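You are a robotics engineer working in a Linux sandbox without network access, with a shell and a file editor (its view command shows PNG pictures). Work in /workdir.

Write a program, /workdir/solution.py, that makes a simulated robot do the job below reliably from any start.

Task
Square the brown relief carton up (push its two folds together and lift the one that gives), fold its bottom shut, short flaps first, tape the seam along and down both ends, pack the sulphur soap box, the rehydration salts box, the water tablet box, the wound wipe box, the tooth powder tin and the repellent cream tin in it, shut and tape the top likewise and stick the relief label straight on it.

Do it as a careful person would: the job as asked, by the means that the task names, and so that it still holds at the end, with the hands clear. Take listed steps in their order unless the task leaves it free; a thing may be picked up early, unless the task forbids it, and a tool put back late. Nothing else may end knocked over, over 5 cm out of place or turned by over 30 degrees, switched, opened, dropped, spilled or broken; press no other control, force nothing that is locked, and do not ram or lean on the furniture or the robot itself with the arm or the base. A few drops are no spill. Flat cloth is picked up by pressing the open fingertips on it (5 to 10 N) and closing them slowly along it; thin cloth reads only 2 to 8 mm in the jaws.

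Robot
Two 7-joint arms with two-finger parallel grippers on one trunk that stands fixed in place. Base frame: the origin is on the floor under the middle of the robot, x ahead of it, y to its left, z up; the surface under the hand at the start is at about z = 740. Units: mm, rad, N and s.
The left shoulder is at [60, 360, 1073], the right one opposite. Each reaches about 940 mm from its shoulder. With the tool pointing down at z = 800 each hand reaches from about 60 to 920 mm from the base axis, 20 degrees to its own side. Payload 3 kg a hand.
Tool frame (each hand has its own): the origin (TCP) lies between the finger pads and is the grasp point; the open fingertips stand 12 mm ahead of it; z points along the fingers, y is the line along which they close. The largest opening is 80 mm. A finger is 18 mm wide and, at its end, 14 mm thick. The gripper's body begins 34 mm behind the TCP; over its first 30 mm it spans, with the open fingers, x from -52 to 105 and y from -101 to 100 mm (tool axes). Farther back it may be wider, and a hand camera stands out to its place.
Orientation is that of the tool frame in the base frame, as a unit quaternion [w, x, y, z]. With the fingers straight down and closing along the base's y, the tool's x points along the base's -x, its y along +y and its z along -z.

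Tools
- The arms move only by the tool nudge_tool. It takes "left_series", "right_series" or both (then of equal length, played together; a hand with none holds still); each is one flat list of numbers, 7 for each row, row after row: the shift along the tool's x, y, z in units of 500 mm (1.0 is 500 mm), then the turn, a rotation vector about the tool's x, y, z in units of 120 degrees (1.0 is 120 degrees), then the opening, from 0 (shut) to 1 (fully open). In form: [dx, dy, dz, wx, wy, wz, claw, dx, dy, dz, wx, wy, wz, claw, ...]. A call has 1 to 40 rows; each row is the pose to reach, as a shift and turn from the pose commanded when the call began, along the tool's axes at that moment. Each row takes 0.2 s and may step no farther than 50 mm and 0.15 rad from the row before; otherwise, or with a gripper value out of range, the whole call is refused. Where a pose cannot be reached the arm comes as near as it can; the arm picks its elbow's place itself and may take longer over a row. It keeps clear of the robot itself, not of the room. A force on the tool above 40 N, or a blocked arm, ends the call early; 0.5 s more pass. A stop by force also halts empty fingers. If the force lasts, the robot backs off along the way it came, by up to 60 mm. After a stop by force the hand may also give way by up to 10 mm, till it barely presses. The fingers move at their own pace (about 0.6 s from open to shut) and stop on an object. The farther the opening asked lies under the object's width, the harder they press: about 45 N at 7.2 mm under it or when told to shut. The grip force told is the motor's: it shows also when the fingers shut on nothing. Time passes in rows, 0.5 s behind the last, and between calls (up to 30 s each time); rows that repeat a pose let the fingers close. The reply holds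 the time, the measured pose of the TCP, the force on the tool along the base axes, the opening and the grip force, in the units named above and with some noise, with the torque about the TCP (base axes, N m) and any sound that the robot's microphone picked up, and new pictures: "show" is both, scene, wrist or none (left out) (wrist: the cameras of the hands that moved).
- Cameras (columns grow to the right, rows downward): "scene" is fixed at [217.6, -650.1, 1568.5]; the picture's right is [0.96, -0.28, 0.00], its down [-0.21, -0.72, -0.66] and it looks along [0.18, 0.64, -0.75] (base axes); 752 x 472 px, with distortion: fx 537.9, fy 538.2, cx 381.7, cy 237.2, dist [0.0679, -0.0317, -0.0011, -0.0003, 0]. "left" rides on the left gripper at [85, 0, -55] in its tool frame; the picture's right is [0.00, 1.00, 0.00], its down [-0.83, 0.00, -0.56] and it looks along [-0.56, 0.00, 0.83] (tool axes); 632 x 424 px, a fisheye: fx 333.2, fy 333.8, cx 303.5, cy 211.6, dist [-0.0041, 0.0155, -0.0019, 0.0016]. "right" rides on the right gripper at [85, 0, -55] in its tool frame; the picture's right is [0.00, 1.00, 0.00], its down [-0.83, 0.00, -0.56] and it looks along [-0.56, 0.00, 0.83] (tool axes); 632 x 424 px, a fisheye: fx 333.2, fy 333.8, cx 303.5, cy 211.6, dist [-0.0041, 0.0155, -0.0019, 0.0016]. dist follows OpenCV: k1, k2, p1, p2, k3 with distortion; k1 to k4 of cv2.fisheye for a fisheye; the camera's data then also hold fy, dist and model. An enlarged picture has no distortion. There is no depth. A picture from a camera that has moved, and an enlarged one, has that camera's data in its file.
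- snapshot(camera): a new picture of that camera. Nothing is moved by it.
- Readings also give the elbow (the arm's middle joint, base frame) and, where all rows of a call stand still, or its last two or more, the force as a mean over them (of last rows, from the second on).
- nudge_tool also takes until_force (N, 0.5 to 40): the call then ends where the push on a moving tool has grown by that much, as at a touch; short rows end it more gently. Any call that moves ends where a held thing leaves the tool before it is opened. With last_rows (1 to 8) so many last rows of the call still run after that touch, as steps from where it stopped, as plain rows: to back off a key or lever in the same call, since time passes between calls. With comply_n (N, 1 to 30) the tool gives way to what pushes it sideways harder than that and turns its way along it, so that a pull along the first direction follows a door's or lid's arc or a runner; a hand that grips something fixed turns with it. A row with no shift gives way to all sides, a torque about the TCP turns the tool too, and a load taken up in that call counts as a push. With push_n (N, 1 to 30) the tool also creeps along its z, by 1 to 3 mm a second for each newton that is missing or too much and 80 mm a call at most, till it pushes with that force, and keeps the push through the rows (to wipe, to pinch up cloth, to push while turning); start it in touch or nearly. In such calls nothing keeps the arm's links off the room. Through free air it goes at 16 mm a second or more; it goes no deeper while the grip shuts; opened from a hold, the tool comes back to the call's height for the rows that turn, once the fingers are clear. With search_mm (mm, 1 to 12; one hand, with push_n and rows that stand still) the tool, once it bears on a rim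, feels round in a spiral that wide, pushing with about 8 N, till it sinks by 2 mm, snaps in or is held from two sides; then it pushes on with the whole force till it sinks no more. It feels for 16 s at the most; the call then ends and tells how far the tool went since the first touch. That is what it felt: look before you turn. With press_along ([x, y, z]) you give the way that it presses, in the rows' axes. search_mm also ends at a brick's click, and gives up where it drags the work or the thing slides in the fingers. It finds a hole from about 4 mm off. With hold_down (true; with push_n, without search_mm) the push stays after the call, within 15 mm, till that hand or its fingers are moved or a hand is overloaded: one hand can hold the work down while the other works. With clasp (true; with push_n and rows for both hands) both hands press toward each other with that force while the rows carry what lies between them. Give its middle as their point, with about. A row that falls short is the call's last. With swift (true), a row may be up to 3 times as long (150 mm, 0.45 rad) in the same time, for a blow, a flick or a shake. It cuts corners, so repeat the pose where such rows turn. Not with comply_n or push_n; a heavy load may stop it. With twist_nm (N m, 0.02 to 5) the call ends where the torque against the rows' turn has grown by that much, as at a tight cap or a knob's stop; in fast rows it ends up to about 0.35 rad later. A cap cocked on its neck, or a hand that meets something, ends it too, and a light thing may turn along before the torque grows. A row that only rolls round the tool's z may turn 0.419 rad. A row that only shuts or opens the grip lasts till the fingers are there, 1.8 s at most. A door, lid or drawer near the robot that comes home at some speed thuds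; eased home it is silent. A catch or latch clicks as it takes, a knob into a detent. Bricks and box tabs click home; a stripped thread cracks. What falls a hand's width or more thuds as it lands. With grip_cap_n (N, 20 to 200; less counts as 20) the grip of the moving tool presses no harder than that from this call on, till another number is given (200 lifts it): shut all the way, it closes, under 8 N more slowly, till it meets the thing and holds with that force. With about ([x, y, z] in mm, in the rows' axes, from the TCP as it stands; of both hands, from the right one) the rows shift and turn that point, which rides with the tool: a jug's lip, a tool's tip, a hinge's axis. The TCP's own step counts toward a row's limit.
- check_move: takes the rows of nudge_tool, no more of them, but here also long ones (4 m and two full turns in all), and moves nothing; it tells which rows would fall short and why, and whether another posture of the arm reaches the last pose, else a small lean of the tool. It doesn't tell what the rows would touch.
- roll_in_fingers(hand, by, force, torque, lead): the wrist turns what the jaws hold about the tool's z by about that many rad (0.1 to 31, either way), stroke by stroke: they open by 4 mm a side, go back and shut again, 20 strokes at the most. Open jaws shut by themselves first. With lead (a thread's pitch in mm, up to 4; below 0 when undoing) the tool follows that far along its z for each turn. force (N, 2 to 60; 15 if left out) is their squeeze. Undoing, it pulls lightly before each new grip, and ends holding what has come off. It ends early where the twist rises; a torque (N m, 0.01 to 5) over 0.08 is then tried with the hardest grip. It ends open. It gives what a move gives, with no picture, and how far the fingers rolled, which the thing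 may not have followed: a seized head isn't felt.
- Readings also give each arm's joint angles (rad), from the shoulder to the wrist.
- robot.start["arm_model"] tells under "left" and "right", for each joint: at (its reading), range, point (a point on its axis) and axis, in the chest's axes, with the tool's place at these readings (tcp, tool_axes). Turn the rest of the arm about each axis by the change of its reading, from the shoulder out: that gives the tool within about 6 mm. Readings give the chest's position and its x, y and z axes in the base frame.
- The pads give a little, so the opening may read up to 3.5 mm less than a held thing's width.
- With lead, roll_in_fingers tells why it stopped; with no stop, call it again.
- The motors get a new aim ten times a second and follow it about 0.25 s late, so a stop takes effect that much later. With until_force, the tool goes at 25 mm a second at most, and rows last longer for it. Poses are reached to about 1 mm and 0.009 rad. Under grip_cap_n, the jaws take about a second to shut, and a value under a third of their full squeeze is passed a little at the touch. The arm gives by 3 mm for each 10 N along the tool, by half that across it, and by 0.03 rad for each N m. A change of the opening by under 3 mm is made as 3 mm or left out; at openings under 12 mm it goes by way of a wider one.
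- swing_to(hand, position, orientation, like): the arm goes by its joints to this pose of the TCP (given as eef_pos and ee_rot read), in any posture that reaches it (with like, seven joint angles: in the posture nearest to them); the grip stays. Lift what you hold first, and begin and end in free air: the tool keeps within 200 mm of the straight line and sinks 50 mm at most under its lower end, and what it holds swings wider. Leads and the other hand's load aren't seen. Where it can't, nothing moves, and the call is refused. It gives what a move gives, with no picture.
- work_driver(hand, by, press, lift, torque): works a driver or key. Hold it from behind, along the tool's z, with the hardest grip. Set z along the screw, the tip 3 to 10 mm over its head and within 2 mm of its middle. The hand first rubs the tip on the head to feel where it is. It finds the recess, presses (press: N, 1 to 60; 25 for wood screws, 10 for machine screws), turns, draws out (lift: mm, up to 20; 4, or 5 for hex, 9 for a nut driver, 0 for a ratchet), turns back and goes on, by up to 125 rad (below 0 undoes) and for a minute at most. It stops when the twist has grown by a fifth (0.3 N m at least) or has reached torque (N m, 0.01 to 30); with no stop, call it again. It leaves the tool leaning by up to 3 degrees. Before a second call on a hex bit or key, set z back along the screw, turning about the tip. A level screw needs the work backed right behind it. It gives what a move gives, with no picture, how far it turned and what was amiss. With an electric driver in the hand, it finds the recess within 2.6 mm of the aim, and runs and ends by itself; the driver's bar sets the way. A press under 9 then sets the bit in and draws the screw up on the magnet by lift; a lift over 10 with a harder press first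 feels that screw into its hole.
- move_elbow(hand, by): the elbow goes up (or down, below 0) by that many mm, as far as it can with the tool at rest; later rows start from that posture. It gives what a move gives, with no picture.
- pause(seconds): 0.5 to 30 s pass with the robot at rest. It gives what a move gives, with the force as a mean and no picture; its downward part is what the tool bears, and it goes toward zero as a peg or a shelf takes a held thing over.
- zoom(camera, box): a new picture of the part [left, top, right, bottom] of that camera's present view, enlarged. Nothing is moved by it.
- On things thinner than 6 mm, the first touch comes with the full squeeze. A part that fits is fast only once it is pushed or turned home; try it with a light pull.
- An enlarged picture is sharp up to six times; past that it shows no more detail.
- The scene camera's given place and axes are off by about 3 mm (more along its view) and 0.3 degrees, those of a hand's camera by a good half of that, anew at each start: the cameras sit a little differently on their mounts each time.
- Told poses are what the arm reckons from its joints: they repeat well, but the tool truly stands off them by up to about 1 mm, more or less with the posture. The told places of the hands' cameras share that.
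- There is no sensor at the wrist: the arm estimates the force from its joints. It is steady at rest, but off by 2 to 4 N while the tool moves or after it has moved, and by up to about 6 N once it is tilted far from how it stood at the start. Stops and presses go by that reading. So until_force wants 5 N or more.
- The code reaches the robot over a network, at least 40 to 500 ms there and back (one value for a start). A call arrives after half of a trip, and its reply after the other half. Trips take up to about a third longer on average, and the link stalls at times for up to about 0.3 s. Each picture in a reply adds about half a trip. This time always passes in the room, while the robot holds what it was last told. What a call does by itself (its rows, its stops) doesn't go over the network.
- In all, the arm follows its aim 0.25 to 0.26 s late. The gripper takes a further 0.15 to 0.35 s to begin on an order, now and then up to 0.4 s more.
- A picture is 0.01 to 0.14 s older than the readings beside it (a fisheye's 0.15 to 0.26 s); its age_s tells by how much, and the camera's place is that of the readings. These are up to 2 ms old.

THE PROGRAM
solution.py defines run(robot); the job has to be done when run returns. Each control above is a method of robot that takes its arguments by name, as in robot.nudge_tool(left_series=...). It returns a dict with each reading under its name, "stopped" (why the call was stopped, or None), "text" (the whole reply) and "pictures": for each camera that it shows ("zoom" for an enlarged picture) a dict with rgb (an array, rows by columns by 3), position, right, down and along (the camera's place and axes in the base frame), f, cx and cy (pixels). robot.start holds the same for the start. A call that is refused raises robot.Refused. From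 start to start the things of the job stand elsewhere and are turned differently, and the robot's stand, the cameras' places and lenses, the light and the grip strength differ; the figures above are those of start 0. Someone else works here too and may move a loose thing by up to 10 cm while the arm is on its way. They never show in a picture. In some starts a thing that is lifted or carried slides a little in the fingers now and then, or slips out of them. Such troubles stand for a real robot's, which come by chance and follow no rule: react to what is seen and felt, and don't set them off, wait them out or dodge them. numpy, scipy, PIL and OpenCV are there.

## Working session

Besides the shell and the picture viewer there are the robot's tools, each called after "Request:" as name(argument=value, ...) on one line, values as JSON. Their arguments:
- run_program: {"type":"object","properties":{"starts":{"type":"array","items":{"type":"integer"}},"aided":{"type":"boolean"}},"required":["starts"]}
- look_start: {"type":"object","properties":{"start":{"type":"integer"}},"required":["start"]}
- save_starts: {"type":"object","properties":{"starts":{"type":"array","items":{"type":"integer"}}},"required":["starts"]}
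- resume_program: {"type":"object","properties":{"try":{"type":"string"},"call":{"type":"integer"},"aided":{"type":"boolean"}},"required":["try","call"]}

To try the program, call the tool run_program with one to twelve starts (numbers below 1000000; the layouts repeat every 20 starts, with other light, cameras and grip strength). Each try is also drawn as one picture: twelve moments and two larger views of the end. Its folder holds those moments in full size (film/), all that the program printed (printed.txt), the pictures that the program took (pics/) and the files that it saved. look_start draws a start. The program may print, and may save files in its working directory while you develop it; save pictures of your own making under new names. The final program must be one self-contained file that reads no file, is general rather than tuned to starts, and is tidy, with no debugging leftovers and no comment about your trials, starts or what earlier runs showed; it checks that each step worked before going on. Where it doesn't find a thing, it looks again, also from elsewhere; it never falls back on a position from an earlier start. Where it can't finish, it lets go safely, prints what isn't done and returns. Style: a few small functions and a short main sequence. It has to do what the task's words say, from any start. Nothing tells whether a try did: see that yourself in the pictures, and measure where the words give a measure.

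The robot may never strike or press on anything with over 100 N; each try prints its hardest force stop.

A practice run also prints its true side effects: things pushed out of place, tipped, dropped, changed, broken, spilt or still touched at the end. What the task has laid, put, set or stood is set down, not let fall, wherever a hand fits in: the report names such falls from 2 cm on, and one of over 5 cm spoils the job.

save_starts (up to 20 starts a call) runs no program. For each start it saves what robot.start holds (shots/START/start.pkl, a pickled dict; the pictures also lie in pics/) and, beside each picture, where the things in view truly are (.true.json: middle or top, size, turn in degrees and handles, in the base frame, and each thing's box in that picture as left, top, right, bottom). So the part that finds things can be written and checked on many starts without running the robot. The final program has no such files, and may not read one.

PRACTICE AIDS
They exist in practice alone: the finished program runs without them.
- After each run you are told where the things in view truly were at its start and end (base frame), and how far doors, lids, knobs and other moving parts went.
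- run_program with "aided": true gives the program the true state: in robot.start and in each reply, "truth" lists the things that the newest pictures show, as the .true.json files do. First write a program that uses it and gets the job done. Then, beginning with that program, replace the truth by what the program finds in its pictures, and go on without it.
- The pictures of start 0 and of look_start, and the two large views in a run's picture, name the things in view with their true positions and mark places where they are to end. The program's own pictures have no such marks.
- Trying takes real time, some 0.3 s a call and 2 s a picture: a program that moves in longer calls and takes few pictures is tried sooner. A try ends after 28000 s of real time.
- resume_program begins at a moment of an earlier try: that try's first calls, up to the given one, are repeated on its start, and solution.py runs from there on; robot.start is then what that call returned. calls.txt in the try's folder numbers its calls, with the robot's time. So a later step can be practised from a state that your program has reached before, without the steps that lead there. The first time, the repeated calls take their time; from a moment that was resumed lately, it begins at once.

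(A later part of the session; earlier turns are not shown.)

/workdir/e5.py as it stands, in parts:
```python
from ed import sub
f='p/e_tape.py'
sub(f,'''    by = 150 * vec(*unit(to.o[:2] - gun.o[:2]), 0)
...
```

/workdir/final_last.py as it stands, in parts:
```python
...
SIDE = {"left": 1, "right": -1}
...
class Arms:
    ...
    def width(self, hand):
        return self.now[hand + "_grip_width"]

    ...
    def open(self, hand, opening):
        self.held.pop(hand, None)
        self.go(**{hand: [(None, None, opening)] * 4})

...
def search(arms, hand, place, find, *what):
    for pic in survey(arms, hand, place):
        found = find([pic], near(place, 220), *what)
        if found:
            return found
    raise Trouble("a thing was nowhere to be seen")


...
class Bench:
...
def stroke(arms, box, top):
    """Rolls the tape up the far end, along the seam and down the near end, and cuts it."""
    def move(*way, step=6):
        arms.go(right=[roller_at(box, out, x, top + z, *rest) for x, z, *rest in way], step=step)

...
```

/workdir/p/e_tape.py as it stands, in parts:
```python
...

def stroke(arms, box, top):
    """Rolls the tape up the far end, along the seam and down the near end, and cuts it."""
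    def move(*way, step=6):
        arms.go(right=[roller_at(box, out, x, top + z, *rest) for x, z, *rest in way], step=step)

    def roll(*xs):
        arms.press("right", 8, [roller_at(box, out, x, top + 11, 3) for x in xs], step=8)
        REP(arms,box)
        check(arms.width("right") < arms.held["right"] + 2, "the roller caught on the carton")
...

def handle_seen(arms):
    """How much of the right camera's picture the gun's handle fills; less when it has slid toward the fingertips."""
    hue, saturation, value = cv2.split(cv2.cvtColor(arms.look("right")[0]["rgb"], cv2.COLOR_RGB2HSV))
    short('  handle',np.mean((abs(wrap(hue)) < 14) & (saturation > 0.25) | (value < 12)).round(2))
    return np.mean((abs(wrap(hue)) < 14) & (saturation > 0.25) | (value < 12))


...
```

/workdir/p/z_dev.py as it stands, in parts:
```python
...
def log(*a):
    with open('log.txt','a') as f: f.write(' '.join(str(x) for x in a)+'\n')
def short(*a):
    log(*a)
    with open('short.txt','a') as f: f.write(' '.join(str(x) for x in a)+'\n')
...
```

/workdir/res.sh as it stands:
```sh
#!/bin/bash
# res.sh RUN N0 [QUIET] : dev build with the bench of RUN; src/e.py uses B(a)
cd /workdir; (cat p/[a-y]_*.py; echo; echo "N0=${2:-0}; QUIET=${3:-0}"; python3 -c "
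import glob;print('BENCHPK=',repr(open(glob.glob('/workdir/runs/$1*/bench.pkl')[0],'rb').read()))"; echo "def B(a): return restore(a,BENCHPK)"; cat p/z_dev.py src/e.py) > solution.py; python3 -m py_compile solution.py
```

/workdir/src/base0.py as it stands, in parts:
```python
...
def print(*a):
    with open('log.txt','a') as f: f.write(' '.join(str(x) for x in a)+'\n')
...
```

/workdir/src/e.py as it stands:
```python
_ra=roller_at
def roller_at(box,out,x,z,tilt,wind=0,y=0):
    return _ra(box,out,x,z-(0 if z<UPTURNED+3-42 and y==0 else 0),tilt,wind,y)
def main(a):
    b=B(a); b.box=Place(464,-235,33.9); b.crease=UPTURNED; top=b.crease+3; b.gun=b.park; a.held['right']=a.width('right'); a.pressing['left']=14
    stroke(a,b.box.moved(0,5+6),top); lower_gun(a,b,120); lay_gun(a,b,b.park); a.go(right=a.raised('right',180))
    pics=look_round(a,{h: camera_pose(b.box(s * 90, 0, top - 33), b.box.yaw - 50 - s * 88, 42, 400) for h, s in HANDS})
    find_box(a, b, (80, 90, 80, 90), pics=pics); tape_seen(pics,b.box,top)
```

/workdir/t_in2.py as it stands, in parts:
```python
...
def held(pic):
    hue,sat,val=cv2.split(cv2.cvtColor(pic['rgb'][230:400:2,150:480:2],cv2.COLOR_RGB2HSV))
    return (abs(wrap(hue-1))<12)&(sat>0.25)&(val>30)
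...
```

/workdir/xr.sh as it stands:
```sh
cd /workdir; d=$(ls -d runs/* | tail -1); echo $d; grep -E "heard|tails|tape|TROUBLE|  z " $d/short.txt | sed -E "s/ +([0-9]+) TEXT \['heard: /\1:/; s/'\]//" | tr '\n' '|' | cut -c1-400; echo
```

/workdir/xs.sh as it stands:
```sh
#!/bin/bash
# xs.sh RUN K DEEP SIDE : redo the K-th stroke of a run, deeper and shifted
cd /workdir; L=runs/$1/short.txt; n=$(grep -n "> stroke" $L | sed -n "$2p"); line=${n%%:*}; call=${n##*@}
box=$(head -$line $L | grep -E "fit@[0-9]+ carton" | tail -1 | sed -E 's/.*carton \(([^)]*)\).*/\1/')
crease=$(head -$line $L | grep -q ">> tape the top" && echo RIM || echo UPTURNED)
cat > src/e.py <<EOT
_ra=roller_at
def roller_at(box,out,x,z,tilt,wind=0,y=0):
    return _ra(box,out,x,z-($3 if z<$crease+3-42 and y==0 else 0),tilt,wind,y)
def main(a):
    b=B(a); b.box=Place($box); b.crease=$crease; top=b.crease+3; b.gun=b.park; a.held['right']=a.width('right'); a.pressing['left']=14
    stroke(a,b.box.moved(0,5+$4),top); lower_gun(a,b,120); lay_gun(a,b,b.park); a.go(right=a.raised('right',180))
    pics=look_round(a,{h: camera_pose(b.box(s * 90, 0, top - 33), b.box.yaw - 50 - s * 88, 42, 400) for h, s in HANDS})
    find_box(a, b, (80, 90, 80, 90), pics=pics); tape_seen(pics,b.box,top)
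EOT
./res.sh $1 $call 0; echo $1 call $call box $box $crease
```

```bash
cd /workdir && cat > t_rip.py <<'EOF'
import glob,re
for d in sorted(glob.glob('runs/15[18]_start*')+glob.glob('runs/143_start*')):
    L=open(d+'/short.txt').read().split('\n'); 
    i=0; first=True
    for k,l in enumerate(L):
        m=re.search(r'> stroke.*@(\d+)',l)
        if not m: continue
        c=int(m[1]); s=''; g=t=''
        for l2 in L[k+1:k+40]:
            h=re.match(r"\s*(\d+) TEXT \['heard: (.*)'\]",l2)
            if h and int(h[1])-c<22: s+=f"{int(h[1])-c}:{h[2].replace('rip','r').replace(', ','').replace('snap','S')} "
            if l2.startswith('  z'): g=l2.split()[1::2]
            if 'tails' in l2: t=l2.split('[')[1].split(',')[:2]; break
        top=any('>> tape the top' in x for x in L[:k])
        if not top: print(d[5:],g,t,s)
EOF
python3 t_rip.py | sort -t"'" -k4 -n | cut -c1-120
```

```text
158_start339 ['4.6', '19.5'] ['68', ' 44'] 2:rr 4:rr 6:rr 10:r 13:r 17:S 
158_start327 ['3.7', '19.8'] ['42', ' 60'] 2:r 4:rr 6:rr 10:r 13:rr 17:S 
158_start331 ['2.4', '20.7'] ['64', ' 64'] 2:rr 4:rr 6:rr 10:r 12:r 13:r 17:S 
158_start322 ['3.4', '22.5'] ['65', ' 42'] 2:rr 4:rr 6:rr 10:r 13:r 17:S 
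151_start235 ['3.8', '22.8']  6:rr 8:rr 12:r 15:S 16:thud 
143_start44 ['2.8', '22.9'] ['62', ' 63'] 4:rr 6:rr 8:rr 12:r 15:rr 19:S 
143_start58 ['3.9', '23.1'] ['64', ' 62'] 4:rr 6:rrr 8:rr 12:r 14:r 15:r 19:S 
158_start325 ['3.2', '23.2'] ['61', ' 62'] 2:r 4:rr 6:rr 10:r 13:rr 17:S 
143_start49 ['2.7', '23.6'] ['63', ' 60'] 4:r 6:rr 8:rr 12:r 15:rr 19:S 
158_start276 ['1.1', '24.0'] ['64', ' 62'] 2:rr 4:rr 6:rr 10:r 13:rr 17:S 
143_start57 ['1.8', '24.7'] ['64', ' 64'] 4:rr 6:rr 8:rr 12:r 14:r 15:r 19:S 
151_start241  ['22', ' 25'] 1:thud 
151_start250 ['0.9', '25.0'] ['64', ' 62'] 4:rr 6:rr 8:rr 12:r 15:rr 19:S 
143_start55 ['2.3', '27.2'] ['64', ' 60'] 4:rr 6:rr 8:rr 12:r 14:r 15:r 19:S 
151_start242 ['2.2', '29.5'] ['66', ' 63'] 4:rr 6:rr 8:rr 12:r 15:rr 19:S 
158_start337 ['0.1', '29.5'] ['64', ' 64'] 2:rr 4:rr 6:rr 10:r 12:r 13:r 17:S 
158_start323 ['1.2', '30.9'] ['60', ' 62'] 2:rr 4:rr 6:rr 10:r 12:r 13:r 17:S 
143_start67 ['1.1', '31.5'] ['65', ' 64'] 4:r 6:rr 8:rr 12:r 14:r 15:r 19:S 
158_start334 ['0.1', '31.6'] ['60', ' 64'] 2:rr 4:rrr 6:rr 10:r 12:r 13:r 17:S 
143_start70 ['0.8', '31.7'] ['65', ' 62'] 4:rr 6:rr 8:rr 12:r 15:rr 19:S 
158_start213 ['0.3', '31.7'] ['62', ' 63'] 2:rr 4:rr 6:rr 10:r 12:r 13:r 17:S 
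151_start243 ['1.1', '32.0'] ['64', ' 62'] 4:rr 6:rr 8:rr 12:r 15:rr 19:S 
151_start206 ['-0.5', '32.6'] ['63', ' 60'] 4:rr 6:rr 8:rr 12:r 14:r 15:r 19:S 
143_start60 ['0.8', '36.0'] ['63', ' 64'] 4:rr 6:rr 8:rr 12:r 15:rr 19:S 
143_start45 ['2.6', '37.1'] ['66', ' 64'] 4:rr 6:rr 8:rr 12:r 14:r 15:r 19:S 
151_start272 ['-0.3', '37.2'] ['66', ' 62'] 4:rr 6:rr 8:rr 12:r 15:rr 19:S 
158_start326 ['1.1', '37.3'] ['64', ' 62'] 2:rr 4:rr 6:rr 10:r 12:r 13:r 17:S 
158_start328 ['-0.7', '38.0'] ['63', ' 64'] 2:rr 4:rr 6:rr 10:r 12:r 13:r 17:S 
151_start304 ['-1.6', '41.9'] ['64', ' 64'] 4:rr 6:rr 8:rr 12:r 14:r 15:r 19:S 
151_start241 ['-0.2', '42.3'] ['32', ' 26'] 14:r 20:S 
151_start241 ['-1.3', '42.7'] ['66', ' 63'] 4:rr 6:rr 8:rr 12:r 14:r 15:r 19:S 
143_start56 ['-2.4', '43.4'] ['59', ' 62'] 4:rr 6:rr 8:rr 12:r 14:r 15:r 19:S 
151_start277 ['-1.5', '44.0'] ['62', ' 60'] 4:rr 6:rr 8:rr 12:r 14:r 15:r 19:S 
143_start52 ['-1.2', '44.1'] ['66', ' 62'] 4:rr 6:rr 8:rr 12:r 15:rr 19:S 
151_start41  ['54', ' 88'] 2:thud''stopped (right hand): the held thing left the tool; the commanded pose is now the mea
```

```bash
cd /workdir && cat > xv.py <<'EOF'
import sys,re,subprocess
# xv.py RUN K SIDE old new [old new ...] : redo the K-th stroke with a changed stroke()
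run,k,side=sys.argv[1:4]
out=subprocess.run(['./xs.sh',run,k,'0',side],capture_output=True,text=True).stdout; call=out.split()[2]
s=open('p/e_tape.py').read(); s=s[s.index('def stroke'):s.index('def handle_seen')]
for o,n in zip(sys.argv[4::2],sys.argv[5::2]):
    assert o in s,o; s=s.replace(o,n)
e=open('src/e.py').read(); open('src/e.py','w').write(s+e)
subprocess.run(['./res.sh',run,call,'0']); print(out)
EOF
python3 xv.py 158_start327 1 6 'move((126, -48, 0), *[(126, z, 0, wind) for z in (-48, -48, -10, -10)])' 'move((126, -48, 0), *[(126, z, 0, k*wind) for z,k in ((-48,1), (-48,1.4), (-10,1.5), (-10,1))])'
```

```text
158_start327 call 116 box 464,-235,33.9 UPTURNED
```

Request:
resume_program(try="158_start327", call=116)

```text
start 327: the program ran to its end; ended at 406 s after 27 calls; force stops 0; side effects: none; picture: runs/167_start327/film.png
truly, at the start (base frame, mm): brown relief carton middle [403.0, -85.0, 742.0], turned -90.0 degrees; sulphur soap box middle [428.0, 329.0, 754.0], turned 153.0 degrees; brown relief carton inside top [363.0, -85.0, 838.0], turned -90.0 degrees; rehydration salts box middle [383.0, 220.0, 756.0], turned -88.0 degrees; water tablet box middle [270.0, 140.0, 752.0], turned -107.0 degrees; wound wipe box middle [401.0, 85.0, 755.0], turned -57.0 degrees; tooth powder tin middle [337.0, 305.0, 757.0], turned 45.0 degrees; repellent cream tin middle [646.0, 223.0, 754.0], turned 97.0 degrees; relief label middle [516.0, 116.0, 815.0], turned -90.0 degrees; carton leaflet middle [757.0, -180.0, 873.0], turned -90.0 degrees; brown relief carton left top flap middle [493.0, -70.0, 749.0], turned to 0.0 degrees (shut 90.0, open 0.0); brown relief carton front top flap middle [497.0, -85.0, 742.0],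 turned to 0.0 degrees (shut 90.0, open 0.0); brown relief carton back top flap middle [497.0, -275.0, 752.0], turned to 0.0 degrees (shut 90.0, open 0.0); brown relief carton left wall middle [403.0, -70.0, 749.0], turned to 2.0 degrees (shut 90.0, open 0.0); brown relief carton right top flap middle [493.0, -290.0, 745.0], turned to -0.0 degrees (shut 90.0, open 0.0); label feeder middle [544.0, 116.0, 777.0], turned -90.0 degrees
truly, at the end (base frame, mm): brown relief carton middle [408.0, -154.0, 881.0], turned -147.0 degrees; sulphur soap box middle [428.0, 329.0, 754.0], turned 153.0 degrees; brown relief carton inside top [462.0, -234.0, 921.0], turned -147.0 degrees; rehydration salts box middle [383.0, 220.0, 756.0], turned -88.0 degrees; water tablet box middle [270.0, 140.0, 752.0], turned -107.0 degrees; wound wipe box middle [401.0, 85.0, 755.0], turned -57.0 degrees; tooth powder tin middle [337.0, 305.0, 757.0], turned 45.0 degrees; repellent cream tin middle [646.0, 223.0, 754.0], turned 97.0 degrees; relief label middle [516.0, 116.0, 815.0], turned -90.0 degrees; brown relief carton left bottom flap middle [517.0, -199.0, 923.0], turned to 90.2 degrees (shut 90.0, open 0.0); brown relief carton right bottom flap middle [410.0, -268.0, 923.0], turned to 90.3 degrees (shut 90.0, open 0.0); brown relief carton left wall middle [556.0, -172.0, 881.0], turned to 90.9 degrees (shut 90.0, open 0.0); brown relief carton right wall middle [370.0, -295.0, 881.0], turned to 90.9 degrees (shut 90.0, open 0.0); brown relief carton front bottom flap middle [435.0, -194.0, 927.0], turned to 90.3 degrees (shut 90.0, open 0.0); brown relief carton back bottom flap middle [491.0, -273.0, 927.0], turned to 90.1 degrees (shut 90.0, open 0.0); brown relief carton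 back wall middle [518.0, -313.0, 881.0], turned to 89.1 degrees (shut 90.0, open 0.0)
truly, parts that move: brown relief carton left top flap turns from 90 (shut) to 0 (open) degrees: 0 at the start, 0 to 0 on the way, 0 at the end; brown relief carton front top flap turns from 90 (shut) to 0 (open) degrees: 0 at the start, -0.1 to 1.4 on the way, 1.4 at the end; brown relief carton back top flap turns from 90 (shut) to 0 (open) degrees: 0 at the start, 0 to 2.4 on the way, 1 at the end; brown relief carton left wall turns from 90 (shut) to 0 (open) degrees: 2 at the start, 2 to 90.9 on the way, 90.9 at the end; brown relief carton right top flap turns from 90 (shut) to 0 (open) degrees: -0 at the start, -0 to -0 on the way, -0 at the end; brown relief carton right bottom flap turns from 90 (shut) to 0 (open) degrees: 90 at the start, 90 to 90.3 on the way, 90.3 at the end; brown relief carton right wall turns from 90 (shut) to 0 (open) degrees: 90.9 at the start, 90.9 to 90.9 on the way, 90.9 at the end; brown relief carton front bottom flap turns from 90 (shut) to 0 (open) degrees: 90.2 at the start, 90.2 to 90.3 on the way, 90.3 at the end
```

```bash
cd /workdir && ./xr.sh; d=$(ls -d runs/* | tail -1); grep "rep " $d/log.txt | cut -c1-90 | head -7
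```

```text
runs/167_start327
118:rip|120:rip, rip|122:rip, rip|126:rip|  z 6.5 13.1 20.2|129:rip, rip|133:snap|  tails,centre [62, 59, 0.3, 1.1]|  tape [1. 1. 1.]|

     rep [ 3.4 -0.3 -7. ] 26.3 20.1
     rep [ 2.3 -1.3 -4.5] 22.0 19.8
     rep [ 2.5 -1.3  2.4] 22.0 20.2
     rep [ 4.1 -1.3  2.9] 22.0 19.8
     rep [ 3.2 -0.2  5.6] 22.0 20.2
     rep [-2.3 -0.5 -5.7] 22.1 20.1
     rep [-2.6 -2.2 -4.9] 26.9 20.4
```

```bash
cd /workdir && cat > v1.sh <<'EOF'
python3 xv.py $1 $2 $3 'move((126, -48, 0), *[(126, z, 0, wind) for z in (-48, -48, -10, -10)])' 'move((126, -48, 0), *[(126, z, 0, k*wind) for z,k in ((-48,1), (-48,1.4), (-10,1.4), (-10,1))])' 'out = 0.35 * wind' 'out = 0.45 * wind' 'move(*[(-124, z, 62, -wind) for z in (-11, -11, -46, -46)])' 'move(*[(-124, z, 62, -k*wind) for z,k in ((-11,1), (-11,1), (-49,1.2), (-49,1.4), (-46,1))])'
EOF
chmod +x v1.sh; ./v1.sh 158_start339 1 0
```

```text
158_start339 call 146 box 555,-229,34.5 UPTURNED
```

Request:
resume_program(try="158_start339", call=146)

```text
start 339: the program ran to its end; ended at 442 s after 35 calls; force stops 0; side effects: none; picture: runs/168_start339/film.png
truly, at the start (base frame, mm): brown relief carton middle [601.0, -200.0, 742.0], turned -100.0 degrees; sulphur soap box middle [514.0, -3.0, 754.0], turned -74.0 degrees; brown relief carton inside top [562.0, -193.0, 838.0], turned -100.0 degrees; rehydration salts box middle [614.0, -23.0, 756.0], turned -97.0 degrees; water tablet box middle [674.0, 210.0, 752.0], turned 104.0 degrees; wound wipe box middle [609.0, 98.0, 755.0], turned -24.0 degrees; tooth powder tin middle [481.0, 86.0, 757.0], turned -2.0 degrees; repellent cream tin middle [803.0, 138.0, 754.0], turned 15.0 degrees; relief label middle [744.0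, 12.0, 815.0], turned -100.0 degrees; brown relief carton back wall middle [566.0, -387.0, 752.0], turned to 178.0 degrees (shut 90.0, open 0.0); brown relief carton right wall middle [564.0, -402.0, 745.0], turned to 2.0 degrees (shut 90.0, open 0.0); label feeder middle [772.0, 7.0, 777.0], turned -100.0 degrees; brown relief carton back top flap middle [659.0, -404.0, 752.0], turned to 0.0 degrees (shut 90.0, open 0.0); brown relief carton back bottom flap middle [474.0, -370.0, 752.0], turned to 0.0 degrees (shut 90.0, open 0.0); brown relief carton right top flap middle [652.0, -418.0, 745.0], turned to -0.0 degrees (shut 90.0, open 0.0); brown relief carton right bottom flap middle [475.0, -385.0, 745.0], turned to -0.0 degrees (shut 90.0, open 0.0)
truly, at the end (base frame, mm): brown relief carton middle [543.0, -149.0, 881.0], turned -116.0 degrees; sulphur soap box middle [504.0, 180.0, 754.0], turned -135.0 degrees; brown relief carton inside top [629.0, -192.0, 921.0], turned -116.0 degrees; rehydration salts box middle [593.0, 240.0, 756.0], turned -45.0 degrees; water tablet box middle [674.0, 210.0, 752.0], turned 104.0 degrees; wound wipe box middle [609.0, 98.0, 755.0], turned -24.0 degrees; tooth powder tin middle [481.0, 86.0, 757.0], turned -2.0 degrees; repellent cream tin middle [803.0, 138.0, 754.0], turned 15.0 degrees; relief label middle [744.0, 12.0, 815.0], turned -100.0 degrees; brown relief carton left bottom flap middle [657.0, -135.0, 923.0], turned to 90.0 degrees (shut 90.0, open 0.0); brown relief carton left wall middle [679.0, -92.0, 881.0], turned to 89.5 degrees (shut 90.0, open 0.0); brown relief carton front bottom flap middle [586.0, -170.0, 927.0], turned to 90.2 degrees (shut 90.0, open 0.0); brown relief carton back bottom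 flap middle [672.0, -214.0, 927.0], turned to 90.1 degrees (shut 90.0, open 0.0); brown relief carton right bottom flap middle [601.0, -249.0, 923.0], turned to 90.0 degrees (shut 90.0, open 0.0); brown relief carton right wall middle [579.0, -293.0, 881.0], turned to 89.5 degrees (shut 90.0, open 0.0); brown relief carton back wall middle [715.0, -236.0, 881.0], turned to 90.5 degrees (shut 90.0, open 0.0)
truly, parts that move: brown relief carton back wall turns from 90 (shut) to 0 (open) degrees: 178 at the start, 90.5 to 178 on the way, 90.5 at the end; brown relief carton right wall turns from 90 (shut) to 0 (open) degrees: 2 at the start, 2 to 89.5 on the way, 89.5 at the end; brown relief carton back top flap turns from 90 (shut) to 0 (open) degrees: 0 at the start, -0.1 to 2.5 on the way, -0.1 at the end; brown relief carton back bottom flap turns from 90 (shut) to 0 (open) degrees: 0 at the start, 0 to 90.3 on the way, 90.1 at the end; brown relief carton right top flap turns from 90 (shut) to 0 (open) degrees: -0 at the start, -0 to 0.1 on the way, 0.1 at the end; brown relief carton right bottom flap turns from 90 (shut) to 0 (open) degrees: -0 at the start, -0 to 90.1 on the way, 90 at the end; brown relief carton front bottom flap turns from 90 (shut) to 0 (open) degrees: 90.2 at the start, 90.2 to 90.3 on the way, 90.2 at the end; brown relief carton front top flap turns from 90 (shut) to 0 (open) degrees: 0.2 at the start, -0.2 to 6.3 on the way, 1.3 at the end
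```

```bash
cd /workdir && ./xr.sh; d=$(ls -d runs/* | tail -1); grep "rep " $d/log.txt | cut -c10-90 | tr '\n' '|'; ./v1.sh 158_start322 1 0
```

```text
runs/168_start339
148:rip|150:rip, rip|152:rip, rip|156:rip|  z 6.7 12.8 19.9|159:rip, rip|162:snap|  tails,centre [64, 62, 0.3, -0.4]|  tape [1. 1. 1.]|

[ 3.   0.1 -5.9] 26.3 20.1|[ 0.4  0.9 -5.3] 22.0 20.0|[ 2.8 -0.2  2.1] 22.0 20.1|[2.9 0.8 4.8] 22.0 20.4|[3.8 1.1 4.9] 22.0 19.9|[-0.6  0.4 -6. ] 22.0 20.1|[-0.7  0.1 -3.7] 28.1 20.3|[-4.7  1.5 -5.3] 30.2 20.3|[-4.9  1.5 -5.5] 32.4 19.8|[-7.9  0.5 -3.9] 35.3 19.8|[-9.6  1.4 -4.6] 39.2 20.3|[-8.6 -1.1 -7.1] 45.4 19.7|[-7.6 -2.2 -4.4] 48.6 20.8|[-10.3  -2.8  -6.9] 49.7 20.2|[-9.7 -4.6 -6. ] 50.8 19.8|[-10.7  -4.9  -9.2] 51.5 20.0|158_start322 call 145 box 499,-266,34.1 UPTURNED
```

Request:
resume_program(try="158_start322", call=145)

```text
start 322: the program ran to its end; ended at 461 s after 27 calls; force stops 0; side effects: none; picture: runs/169_start322/film.png
truly, at the start (base frame, mm): brown relief carton middle [474.0, -235.0, 742.0], turned -77.0 degrees; sulphur soap box middle [457.0, 142.0, 754.0], turned 134.0 degrees; brown relief carton inside top [435.0, -243.0, 838.0], turned -77.0 degrees; rehydration salts box middle [481.0, 11.0, 756.0], turned -164.0 degrees; water tablet box middle [581.0, 120.0, 752.0], turned 178.0 degrees; wound wipe box middle [442.0, -72.0, 755.0], turned -174.0 degrees; tooth powder tin middle [666.0, 91.0, 757.0], turned -93.0 degrees; repellent cream tin middle [728.0, 169.0, 754.0], turned -162.0 degrees; relief label middle [655.0, -25.0, 815.0], turned -92.0 degrees; label feeder middle [683.0, -25.0, 777.0], turned -92.0 degrees; brown relief carton back wall middle [516.0, -420.0, 752.0],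 turned to 178.0 degrees (shut 90.0, open 0.0); brown relief carton back top flap middle [607.0, -399.0, 752.0], turned to 0.0 degrees (shut 90.0, open 0.0); brown relief carton right wall middle [519.0, -435.0, 745.0], turned to 2.0 degrees (shut 90.0, open 0.0); brown relief carton right top flap middle [607.0, -415.0, 745.0], turned to -0.0 degrees (shut 90.0, open 0.0); brown relief carton back bottom flap middle [424.0, -440.0, 752.0], turned to 0.0 degrees (shut 90.0, open 0.0); brown relief carton right bottom flap middle [431.0, -454.0, 745.0], turned to -0.0 degrees (shut 90.0, open 0.0)
truly, at the end (base frame, mm): brown relief carton middle [446.0, -183.0, 881.0], turned -146.0 degrees; sulphur soap box middle [457.0, 142.0, 754.0], turned 134.0 degrees; brown relief carton inside top [500.0, -263.0, 921.0], turned -146.0 degrees; rehydration salts box middle [483.0, 10.0, 756.0], turned 89.0 degrees; water tablet box middle [581.0, 120.0, 752.0], turned 178.0 degrees; wound wipe box middle [542.0, 190.0, 755.0], turned -90.0 degrees; tooth powder tin middle [666.0, 91.0, 757.0], turned -93.0 degrees; repellent cream tin middle [728.0, 169.0, 754.0], turned -162.0 degrees; relief label middle [655.0, -25.0, 815.0], turned -92.0 degrees; brown relief carton left bottom flap middle [551.0, -228.0, 923.0], turned to 90.0 degrees (shut 90.0, open 0.0); brown relief carton right bottom flap middle [446.0, -300.0, 923.0], turned to 90.0 degrees (shut 90.0, open 0.0); brown relief carton left wall middle [592.0, -202.0, 881.0], turned to 89.1 degrees (shut 90.0, open 0.0); brown relief carton front bottom flap middle [473.0, -223.0, 927.0], turned to 90.2 degrees (shut 90.0, open 0.0); brown relief carton right wall middle [406.0, -326.0, 881.0], turned to 89.1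 degrees (shut 90.0, open 0.0); brown relief carton back bottom flap middle [525.0, -305.0, 927.0], turned to 90.1 degrees (shut 90.0, open 0.0); brown relief carton back wall middle [551.0, -345.0, 881.0], turned to 90.9 degrees (shut 90.0, open 0.0)
truly, parts that move: brown relief carton back wall turns from 90 (shut) to 0 (open) degrees: 178 at the start, 90.9 to 178 on the way, 90.9 at the end; brown relief carton back top flap turns from 90 (shut) to 0 (open) degrees: 0 at the start, 0 to 1.9 on the way, 0.6 at the end; brown relief carton right wall turns from 90 (shut) to 0 (open) degrees: 2 at the start, 2 to 89.1 on the way, 89.1 at the end; brown relief carton right top flap turns from 90 (shut) to 0 (open) degrees: -0 at the start, -0 to -0 on the way, -0 at the end; brown relief carton back bottom flap turns from 90 (shut) to 0 (open) degrees: 0 at the start, 0 to 90.2 on the way, 90.1 at the end; brown relief carton right bottom flap turns from 90 (shut) to 0 (open) degrees: -0 at the start, -0 to 90 on the way, 90 at the end; brown relief carton front bottom flap turns from 90 (shut) to 0 (open) degrees: 90.2 at the start, 90.2 to 90.3 on the way, 90.2 at the end; brown relief carton left bottom flap turns from 90 (shut) to 0 (open) degrees: 90 at the start, 90 to 90 on the way, 90 at the end
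```

```bash
cd /workdir && ./xr.sh; d=$(ls -d runs/* | tail -1); grep "rep " $d/log.txt | cut -c10-90 | tr '\n' '|'
```

```text
runs/169_start322
147:rip, rip|149:rip, rip|151:rip, rip|155:rip|  z 5.3 11.2 22.9|158:rip, rip|162:snap|  tails,centre [64, 62, -0.4, 0.3]|  tape [1. 1. 1.]|

[ 0.5 -0.3 -3.2] 25.8 23.1|[-1.3 -0.8 -2.4] 22.1 22.9|[-1.8  0.2  4.9] 21.9 23.2|[-0.6 -0.8  1.4] 21.9 23.2|[-1.3 -1.3  0.4] 22.1 22.9|[-3.5  0.3 -1.3] 22.1 23.0|[-3.3 -0.8 -1.9] 26.7 22.8|[-8.5 -0.9 -1.3] 26.9 23.0|[-5.3 -0.3 -3. ] 27.4 22.8|[-6.9 -0.2 -1.9] 27.6 22.8|[-8.6 -0.4 -0.6] 27.6 23.2|
```

```bash
cd /workdir && cat > t_snap.py <<'EOF'
import glob,re
from collections import Counter
C=Counter(); W=[]
for d in sorted(glob.glob('runs/15[18]_start*')+glob.glob('runs/143_start*')+glob.glob('runs/13[46]_start*')):
    if not glob.glob(d+'/short.txt'): continue
    L=open(d+'/short.txt').read().split('\n'); LOG=open(d+'/log.txt').read().split('\n')
    for k,l in enumerate(L):
        m=re.search(r'> stroke.*@(\d+)',l)
        if not m: continue
        c=int(m[1])+(0 if '158_' in d else 2); s=[]; g=None
        for l2 in L[k+1:k+40]:
            h=re.match(r"\s*(\d+) TEXT \['heard: (.*)'\]",l2)
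            if h and 12<=int(h[1])-c<25 and 'snap' in h[2]: s.append(int(h[1])-c)
            if l2.startswith('  z'): g=l2.split()[3]
            if 'tails' in l2: break
        top=any('>> tape the top' in x for x in L[:k])
        if g: C[top,tuple(s)]+=1
for k,v in sorted(C.items()): print(k,v)
EOF
python3 t_snap.py; grep "rep " runs/158_start339/log.txt | cut -c10-90 | tr '\n' '|'; grep -n "def last_heard" -A6 p/a_core.py
```

```text
(False, (13,)) 8
(False, (17,)) 50
(False, (18,)) 1
(True, (13, 15, 16, 17)) 1
(True, (13, 16, 17)) 3
(True, (13, 17)) 19
(True, (14, 15, 16, 17)) 2
(True, (14, 15, 17)) 8
(True, (14, 16, 17)) 1
(True, (14, 17)) 3
(True, (15, 16, 17)) 1
(True, (15, 17)) 2
(True, (17,)) 10
[ 4.8  0.3 -5.8] 25.9 19.9|[ 0.9  0.8 -5.6] 22.0 19.8|[2.7 0.1 4.2] 22.0 20.4|[2.  0.2 3.5] 22.0 20.0|[3.3 0.4 3.3] 22.0 19.5|[-1.1 -0.3 -6.3] 22.0 19.7|[-3.1 -0.2 -4.6] 27.0 20.6|[-3.7  1.8 -5. ] 28.1 20.1|[-3.7  1.5 -4.9] 29.2 20.5|[-4.9  0.6 -5.3] 30.2 19.9|[-7.1  2.2 -3.6] 31.3 20.1|[ 4.8  0.6 -5.4] 25.6 20.0|[ 1.7 -0.2 -5.6] 22.0 19.3|[3.1 0.1 3.8] 22.0 20.3|[2.8 0.5 5.9] 22.0 20.0|[2.4 0.9 2.7] 22.0 19.8|[-1.9 -0.9 -4.8] 22.3 20.0|[-2.4  0.6 -5. ] 26.6 20.0|[-3.9  2.1 -5. ] 27.4 20.4|[-3.2  0.8 -5. ] 28.1 19.5|[-2.5  1.  -5. ] 29.2 20.4|[-5.7  0.4 -5.1] 30.2 20.3|155:    def last_heard(self, sound):
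156-        return any(line.startswith("heard") and line.endswith(sound) for line in self.now["text"].splitlines())
157-
158-    def sync(self, *hands):
159-        for h in hands or self.aim:
160-            self.aim[h] = (*self.pose(h), self.aim[h][2])
161-
```

```bash
cd /workdir && cat > v1.sh <<'EOF'
python3 xv.py $1 $2 $3 'move((126, -48, 0), *[(126, z, 0, wind) for z in (-48, -48, -10, -10)])' 'move((126, -48, 0), *[(126, z, 0, far) for z in (-48, -48, -10, -10)])' 'out = 0.35 * wind' 'out = 0.35 * far' '    move((100, 50' '    far=np.interp(arms.now["right_grip_force"],(20,30,45),(18,9,6))
    move((100, 50' 'for z in (-11, -11, -46, -46)])' 'for z in (-11, -11, -51, -51)])' 'askew = 2.6 * (arms.width("right") - arms.held["right"])' 'askew = min(2.6 * (arms.width("right") - arms.held["right"]), 24)'
EOF
./v1.sh 158_start339 1 0
```

```text
158_start339 call 146 box 555,-229,34.5 UPTURNED
```

Request:
resume_program(try="158_start339", call=146)

```text
start 339: the program ran to its end; ended at 435 s after 30 calls; force stops 0; side effects: none; picture: runs/170_start339/film.png
truly, at the start (base frame, mm): brown relief carton middle [601.0, -200.0, 742.0], turned -100.0 degrees; sulphur soap box middle [514.0, -3.0, 754.0], turned -74.0 degrees; brown relief carton inside top [562.0, -193.0, 838.0], turned -100.0 degrees; rehydration salts box middle [614.0, -23.0, 756.0], turned -97.0 degrees; water tablet box middle [674.0, 210.0, 752.0], turned 104.0 degrees; wound wipe box middle [609.0, 98.0, 755.0], turned -24.0 degrees; tooth powder tin middle [481.0, 86.0, 757.0], turned -2.0 degrees; repellent cream tin middle [803.0, 138.0, 754.0], turned 15.0 degrees; relief label middle [744.0, 12.0, 815.0], turned -100.0 degrees; brown relief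 carton back wall middle [566.0, -387.0, 752.0], turned to 178.0 degrees (shut 90.0, open 0.0); brown relief carton right wall middle [564.0, -402.0, 745.0], turned to 2.0 degrees (shut 90.0, open 0.0); label feeder middle [772.0, 7.0, 777.0], turned -100.0 degrees; brown relief carton back top flap middle [659.0, -404.0, 752.0], turned to 0.0 degrees (shut 90.0, open 0.0); brown relief carton back bottom flap middle [474.0, -370.0, 752.0], turned to 0.0 degrees (shut 90.0, open 0.0); brown relief carton right top flap middle [652.0, -418.0, 745.0], turned to -0.0 degrees (shut 90.0, open 0.0); brown relief carton right bottom flap middle [475.0, -385.0, 745.0], turned to -0.0 degrees (shut 90.0, open 0.0)
truly, at the end (base frame, mm): brown relief carton middle [499.0, -147.0, 881.0], turned -146.0 degrees; sulphur soap box middle [504.0, 180.0, 754.0], turned -135.0 degrees; brown relief carton inside top [554.0, -227.0, 921.0], turned -146.0 degrees; rehydration salts box middle [593.0, 240.0, 756.0], turned -45.0 degrees; water tablet box middle [674.0, 210.0, 752.0], turned 104.0 degrees; wound wipe box middle [609.0, 98.0, 755.0], turned -24.0 degrees; tooth powder tin middle [481.0, 86.0, 757.0], turned -2.0 degrees; repellent cream tin middle [803.0, 138.0, 754.0], turned 15.0 degrees; relief label middle [744.0, 12.0, 815.0], turned -100.0 degrees; brown relief carton left bottom flap middle [606.0, -191.0, 923.0], turned to 90.7 degrees (shut 90.0, open 0.0); brown relief carton right bottom flap middle [500.0, -263.0, 923.0], turned to 90.7 degrees (shut 90.0, open 0.0); brown relief carton left wall middle [646.0, -165.0, 881.0], turned to 89.5 degrees (shut 90.0, open 0.0); brown relief carton right wall middle [460.0, -290.0, 881.0], turned to 89.5 degrees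 (shut 90.0, open 0.0); brown relief carton front bottom flap middle [526.0, -187.0, 927.0], turned to 90.3 degrees (shut 90.0, open 0.0); brown relief carton back bottom flap middle [580.0, -268.0, 927.0], turned to 90.1 degrees (shut 90.0, open 0.0); brown relief carton back wall middle [607.0, -308.0, 881.0], turned to 90.5 degrees (shut 90.0, open 0.0)
truly, parts that move: brown relief carton back wall turns from 90 (shut) to 0 (open) degrees: 178 at the start, 90.5 to 178 on the way, 90.5 at the end; brown relief carton right wall turns from 90 (shut) to 0 (open) degrees: 2 at the start, 2 to 89.5 on the way, 89.5 at the end; brown relief carton back top flap turns from 90 (shut) to 0 (open) degrees: 0 at the start, 0 to 2.2 on the way, 0.9 at the end; brown relief carton back bottom flap turns from 90 (shut) to 0 (open) degrees: 0 at the start, 0 to 90.3 on the way, 90.1 at the end; brown relief carton right top flap turns from 90 (shut) to 0 (open) degrees: -0 at the start, -0 to -0 on the way, -0 at the end; brown relief carton right bottom flap turns from 90 (shut) to 0 (open) degrees: -0 at the start, -0 to 90.8 on the way, 90.7 at the end; brown relief carton front bottom flap turns from 90 (shut) to 0 (open) degrees: 90.2 at the start, 90.2 to 90.3 on the way, 90.3 at the end; brown relief carton front top flap turns from 90 (shut) to 0 (open) degrees: 0.2 at the start, 0 to 1.4 on the way, 1.4 at the end
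```

```bash
cd /workdir && ./xr.sh; d=$(ls -d runs/* | tail -1); grep "rep " $d/log.txt | cut -c10-90 | tr '\n' '|'
```

```text
runs/170_start339
148:rip|150:snap, rip, rip|152:rip, rip|156:rip|  z 6.7 12.8 20.3|159:rip|163:snap|  tails,centre [69, 42, 0.3, -1.9]|  tape [0.4 1.  1. ]|

[ 4.2  0.3 -5.9] 27.7 20.1|[ 1.8 -1.6 -6. ] 22.0 20.0|[ 2.6 -0.1  3.7] 22.0 19.9|[ 1.5 -0.7  2.9] 22.0 20.4|[2.5 0.2 4. ] 22.0 20.3|[-1.4 -0.4 -5.2] 22.0 20.0|[-3.2 -0.2 -4.3] 26.3 19.9|[-2.8 -0.7 -5.9] 27.0 20.6|[-3.3  0.1 -7. ] 27.7 20.0|[-3.7  0.  -5.4] 28.4 19.9|[-5.3  1.2 -3.2] 28.8 20.2|
```

```bash
cd /workdir && cat > v1.sh <<'EOF'
python3 xv.py $1 $2 $3 'move((126, -48, 0), *[(126, z, 0, wind) for z in (-48, -48, -10, -10)])' 'move((126, -48, 0), (126,-48,0,wind),(126,-48,0,wind+more/3),(126,-10,0,wind+more),(126,-10,0,wind))' 'out = 0.35 * wind' 'out = 0.35 * (wind+more)' '    move((100, 50' '    more=np.interp(arms.now["right_grip_force"],(20,28),(7,0))
    move((100, 50' 'move(*[(-124, z, 62, -wind) for z in (-11, -11, -46, -46)])' 'move(*[(-124,-11,62,more/2-wind)]*2,*[(-124,-47,62,-more/2-wind)]*2)' 'askew = 2.6 * (arms.width("right") - arms.held["right"])' 'askew = min(2.6 * (arms.width("right") - arms.held["right"]), 24)'
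EOF
./v1.sh 158_start339 1 0
```

```text
158_start339 call 146 box 555,-229,34.5 UPTURNED
```

Request:
resume_program(try="158_start339", call=146)

```text
start 339: the program ran to its end; ended at 435 s after 30 calls; force stops 0; side effects: none; picture: runs/171_start339/film.png
truly, at the start (base frame, mm): brown relief carton middle [601.0, -200.0, 742.0], turned -100.0 degrees; sulphur soap box middle [514.0, -3.0, 754.0], turned -74.0 degrees; brown relief carton inside top [562.0, -193.0, 838.0], turned -100.0 degrees; rehydration salts box middle [614.0, -23.0, 756.0], turned -97.0 degrees; water tablet box middle [674.0, 210.0, 752.0], turned 104.0 degrees; wound wipe box middle [609.0, 98.0, 755.0], turned -24.0 degrees; tooth powder tin middle [481.0, 86.0, 757.0], turned -2.0 degrees; repellent cream tin middle [803.0, 138.0, 754.0], turned 15.0 degrees; relief label middle [744.0, 12.0, 815.0], turned -100.0 degrees; brown relief carton back wall middle [566.0, -387.0, 752.0], turned to 178.0 degrees (shut 90.0, open 0.0); brown relief carton right wall middle [564.0, -402.0, 745.0], turned to 2.0 degrees (shut 90.0, open 0.0); label feeder middle [772.0, 7.0, 777.0], turned -100.0 degrees; brown relief carton back top flap middle [659.0, -404.0, 752.0], turned to 0.0 degrees (shut 90.0, open 0.0); brown relief carton back bottom flap middle [474.0, -370.0, 752.0], turned to 0.0 degrees (shut 90.0, open 0.0); brown relief carton right top flap middle [652.0, -418.0, 745.0], turned to -0.0 degrees (shut 90.0, open 0.0); brown relief carton right bottom flap middle [475.0, -385.0, 745.0], turned to -0.0 degrees (shut 90.0, open 0.0)
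truly, at the end (base frame, mm): brown relief carton middle [500.0, -148.0, 881.0], turned -146.0 degrees; sulphur soap box middle [504.0, 180.0, 754.0], turned -135.0 degrees; brown relief carton inside top [554.0, -227.0, 921.0], turned -146.0 degrees; rehydration salts box middle [593.0, 240.0, 756.0], turned -45.0 degrees; water tablet box middle [674.0, 210.0, 752.0], turned 104.0 degrees; wound wipe box middle [609.0, 98.0, 755.0], turned -24.0 degrees; tooth powder tin middle [481.0, 86.0, 757.0], turned -2.0 degrees; repellent cream tin middle [803.0, 138.0, 754.0], turned 15.0 degrees; relief label middle [744.0, 12.0, 815.0], turned -100.0 degrees; brown relief carton left bottom flap middle [606.0, -192.0, 923.0], turned to 90.1 degrees (shut 90.0, open 0.0); brown relief carton right bottom flap middle [502.0, -264.0, 923.0], turned to 90.0 degrees (shut 90.0, open 0.0); brown relief carton left wall middle [646.0, -165.0, 881.0], turned to 89.5 degrees (shut 90.0, open 0.0); brown relief carton right wall middle [462.0, -291.0, 881.0], turned to 89.5 degrees (shut 90.0, open 0.0); brown relief carton front bottom flap middle [527.0, -187.0, 927.0], turned to 90.3 degrees (shut 90.0, open 0.0); brown relief carton back bottom flap middle [581.0, -268.0, 927.0], turned to 90.1 degrees (shut 90.0, open 0.0); brown relief carton back wall middle [608.0, -308.0, 881.0], turned to 90.5 degrees (shut 90.0, open 0.0)
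truly, parts that move: brown relief carton back wall turns from 90 (shut) to 0 (open) degrees: 178 at the start, 90.5 to 178 on the way, 90.5 at the end; brown relief carton right wall turns from 90 (shut) to 0 (open) degrees: 2 at the start, 2 to 89.5 on the way, 89.5 at the end; brown relief carton back top flap turns from 90 (shut) to 0 (open) degrees: 0 at the start, 0 to 2.2 on the way, 0.8 at the end; brown relief carton back bottom flap turns from 90 (shut) to 0 (open) degrees: 0 at the start, 0 to 90.3 on the way, 90.1 at the end; brown relief carton right top flap turns from 90 (shut) to 0 (open) degrees: -0 at the start, -0 to -0 on the way, -0 at the end; brown relief carton right bottom flap turns from 90 (shut) to 0 (open) degrees: -0 at the start, -0 to 90.1 on the way, 90 at the end; brown relief carton front bottom flap turns from 90 (shut) to 0 (open) degrees: 90.2 at the start, 90.2 to 90.3 on the way, 90.3 at the end; brown relief carton front top flap turns from 90 (shut) to 0 (open) degrees: 0.2 at the start, 0.1 to 1.2 on the way, 1.2 at the end
```

```bash
cd /workdir && ./xr.sh; d=$(ls -d runs/* | tail -1); grep "rep " $d/log.txt | cut -c10-90 | tr '\n' '|'; ./v1.sh 158_start327 1 6
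```

```text
runs/171_start339
148:rip|150:rip, rip|152:rip, rip|156:rip|  z 6.6 12.8 20.4|159:rip|163:snap|  tails,centre [67, 62, 0.3, -0.4]|  tape [1. 1. 1.]|

[ 2.4  0.2 -4.9] 25.9 20.0|[ 0.5  0.7 -5.4] 22.0 20.0|[ 3.2 -0.   4.2] 22.0 19.9|[2.6 1.  3.9] 22.0 20.2|[3.4 0.8 3.7] 22.0 20.4|[-0.7  0.8 -7.1] 22.0 19.8|[-4.2  0.1 -4.9] 28.1 20.1|[-4.7 -0.3 -5.4] 29.5 19.9|[-4.1 -0.9 -4.8] 31.0 20.1|[-4.5  1.  -3.8] 32.8 19.6|[-6.4 -0.1 -3.4] 32.8 20.3|158_start327 call 116 box 464,-235,33.9 UPTURNED
```

Request:
resume_program(try="158_start327", call=116)

```text
start 327: the program ran to its end; ended at 411 s after 32 calls; force stops 0; side effects: none; picture: runs/172_start327/film.png
truly, at the start (base frame, mm): brown relief carton middle [403.0, -85.0, 742.0], turned -90.0 degrees; sulphur soap box middle [428.0, 329.0, 754.0], turned 153.0 degrees; brown relief carton inside top [363.0, -85.0, 838.0], turned -90.0 degrees; rehydration salts box middle [383.0, 220.0, 756.0], turned -88.0 degrees; water tablet box middle [270.0, 140.0, 752.0], turned -107.0 degrees; wound wipe box middle [401.0, 85.0, 755.0], turned -57.0 degrees; tooth powder tin middle [337.0, 305.0, 757.0], turned 45.0 degrees; repellent cream tin middle [646.0, 223.0, 754.0], turned 97.0 degrees; relief label middle [516.0, 116.0, 815.0], turned -90.0 degrees; carton leaflet middle [757.0, -180.0, 873.0], turned -90.0 degrees; brown relief carton left top flap middle [493.0, -70.0, 749.0], turned to 0.0 degrees (shut 90.0, open 0.0); brown relief carton front top flap middle [497.0, -85.0, 742.0], turned to 0.0 degrees (shut 90.0, open 0.0); brown relief carton back top flap middle [497.0, -275.0, 752.0], turned to 0.0 degrees (shut 90.0, open 0.0); brown relief carton left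 wall middle [403.0, -70.0, 749.0], turned to 2.0 degrees (shut 90.0, open 0.0); brown relief carton right top flap middle [493.0, -290.0, 745.0], turned to -0.0 degrees (shut 90.0, open 0.0); label feeder middle [544.0, 116.0, 777.0], turned -90.0 degrees
truly, at the end (base frame, mm): brown relief carton middle [408.0, -154.0, 881.0], turned -147.0 degrees; sulphur soap box middle [428.0, 329.0, 754.0], turned 153.0 degrees; brown relief carton inside top [462.0, -234.0, 921.0], turned -147.0 degrees; rehydration salts box middle [383.0, 220.0, 756.0], turned -88.0 degrees; water tablet box middle [270.0, 140.0, 752.0], turned -107.0 degrees; wound wipe box middle [401.0, 85.0, 755.0], turned -57.0 degrees; tooth powder tin middle [337.0, 305.0, 757.0], turned 45.0 degrees; repellent cream tin middle [646.0, 223.0, 754.0], turned 97.0 degrees; relief label middle [516.0, 116.0, 815.0], turned -90.0 degrees; brown relief carton left bottom flap middle [517.0, -199.0, 923.0], turned to 90.2 degrees (shut 90.0, open 0.0); brown relief carton right bottom flap middle [410.0, -268.0, 923.0], turned to 90.2 degrees (shut 90.0, open 0.0); brown relief carton left wall middle [557.0, -172.0, 881.0], turned to 91.0 degrees (shut 90.0, open 0.0); brown relief carton right wall middle [370.0, -295.0, 881.0], turned to 91.0 degrees (shut 90.0, open 0.0); brown relief carton front bottom flap middle [435.0, -194.0, 927.0], turned to 90.3 degrees (shut 90.0, open 0.0); brown relief carton back bottom flap middle [491.0, -273.0, 927.0], turned to 90.1 degrees (shut 90.0, open 0.0); brown relief carton back wall middle [518.0, -313.0, 881.0], turned to 89.0 degrees (shut 90.0, open 0.0)
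truly, parts that move: brown relief carton left top flap turns from 90 (shut) to 0 (open) degrees: 0 at the start, 0 to 0 on the way, 0 at the end; brown relief carton front top flap turns from 90 (shut) to 0 (open) degrees: 0 at the start, 0 to 1.4 on the way, 1.4 at the end; brown relief carton back top flap turns from 90 (shut) to 0 (open) degrees: 0 at the start, 0 to 2.1 on the way, 0.8 at the end; brown relief carton left wall turns from 90 (shut) to 0 (open) degrees: 2 at the start, 2 to 91 on the way, 91 at the end; brown relief carton right top flap turns from 90 (shut) to 0 (open) degrees: -0 at the start, -0 to -0 on the way, -0 at the end; brown relief carton right bottom flap turns from 90 (shut) to 0 (open) degrees: 90 at the start, 90 to 90.2 on the way, 90.2 at the end; brown relief carton right wall turns from 90 (shut) to 0 (open) degrees: 90.9 at the start, 90.9 to 91 on the way, 91 at the end; brown relief carton front bottom flap turns from 90 (shut) to 0 (open) degrees: 90.2 at the start, 90.2 to 90.3 on the way, 90.3 at the end
```

```bash
cd /workdir && ./xr.sh; d=$(ls -d runs/* | tail -1); grep "rep " $d/log.txt | cut -c10-90 | tr '\n' '|'
```

```text
runs/172_start327
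118:rip, rip|120:rip, rip, rip|122:rip, rip|126:rip|  z 6.6 13.1 20.1|129:rip, rip|132:snap|  tails,centre [64, 60, 0.3, -0.4]|  tape [1. 1. 1.]|

[ 2.7 -1.5 -7.8] 26.2 20.1|[ 3.3 -1.5 -6.4] 22.0 19.8|[ 3.9 -1.4  4.4] 22.0 20.2|[ 3.5 -0.5  1.8] 22.0 19.8|[ 2.1 -1.   3.9] 22.0 20.1|[ 0.5 -1.7 -6.2] 22.3 19.7|[-2.9 -1.2 -6.1] 28.6 20.3|[-4.2  0.3 -8.9] 30.2 20.7|[-5.1 -1.4 -8. ] 32.1 20.1|[-4.6 -2.8 -5.2] 33.2 20.1|[-5.5 -1.6 -6.8] 33.2 20.2|[-7.7 -1.4 -4.4] 33.2 20.4|[-8.9 -2.2 -5.8] 33.3 20.0|[-7.9 -0.6 -2.1] 33.5 20.1|[-9.5 -0.6 -0.3] 33.6 20.0|[-10.   -2.5   4.4] 34.3 20.0|
```

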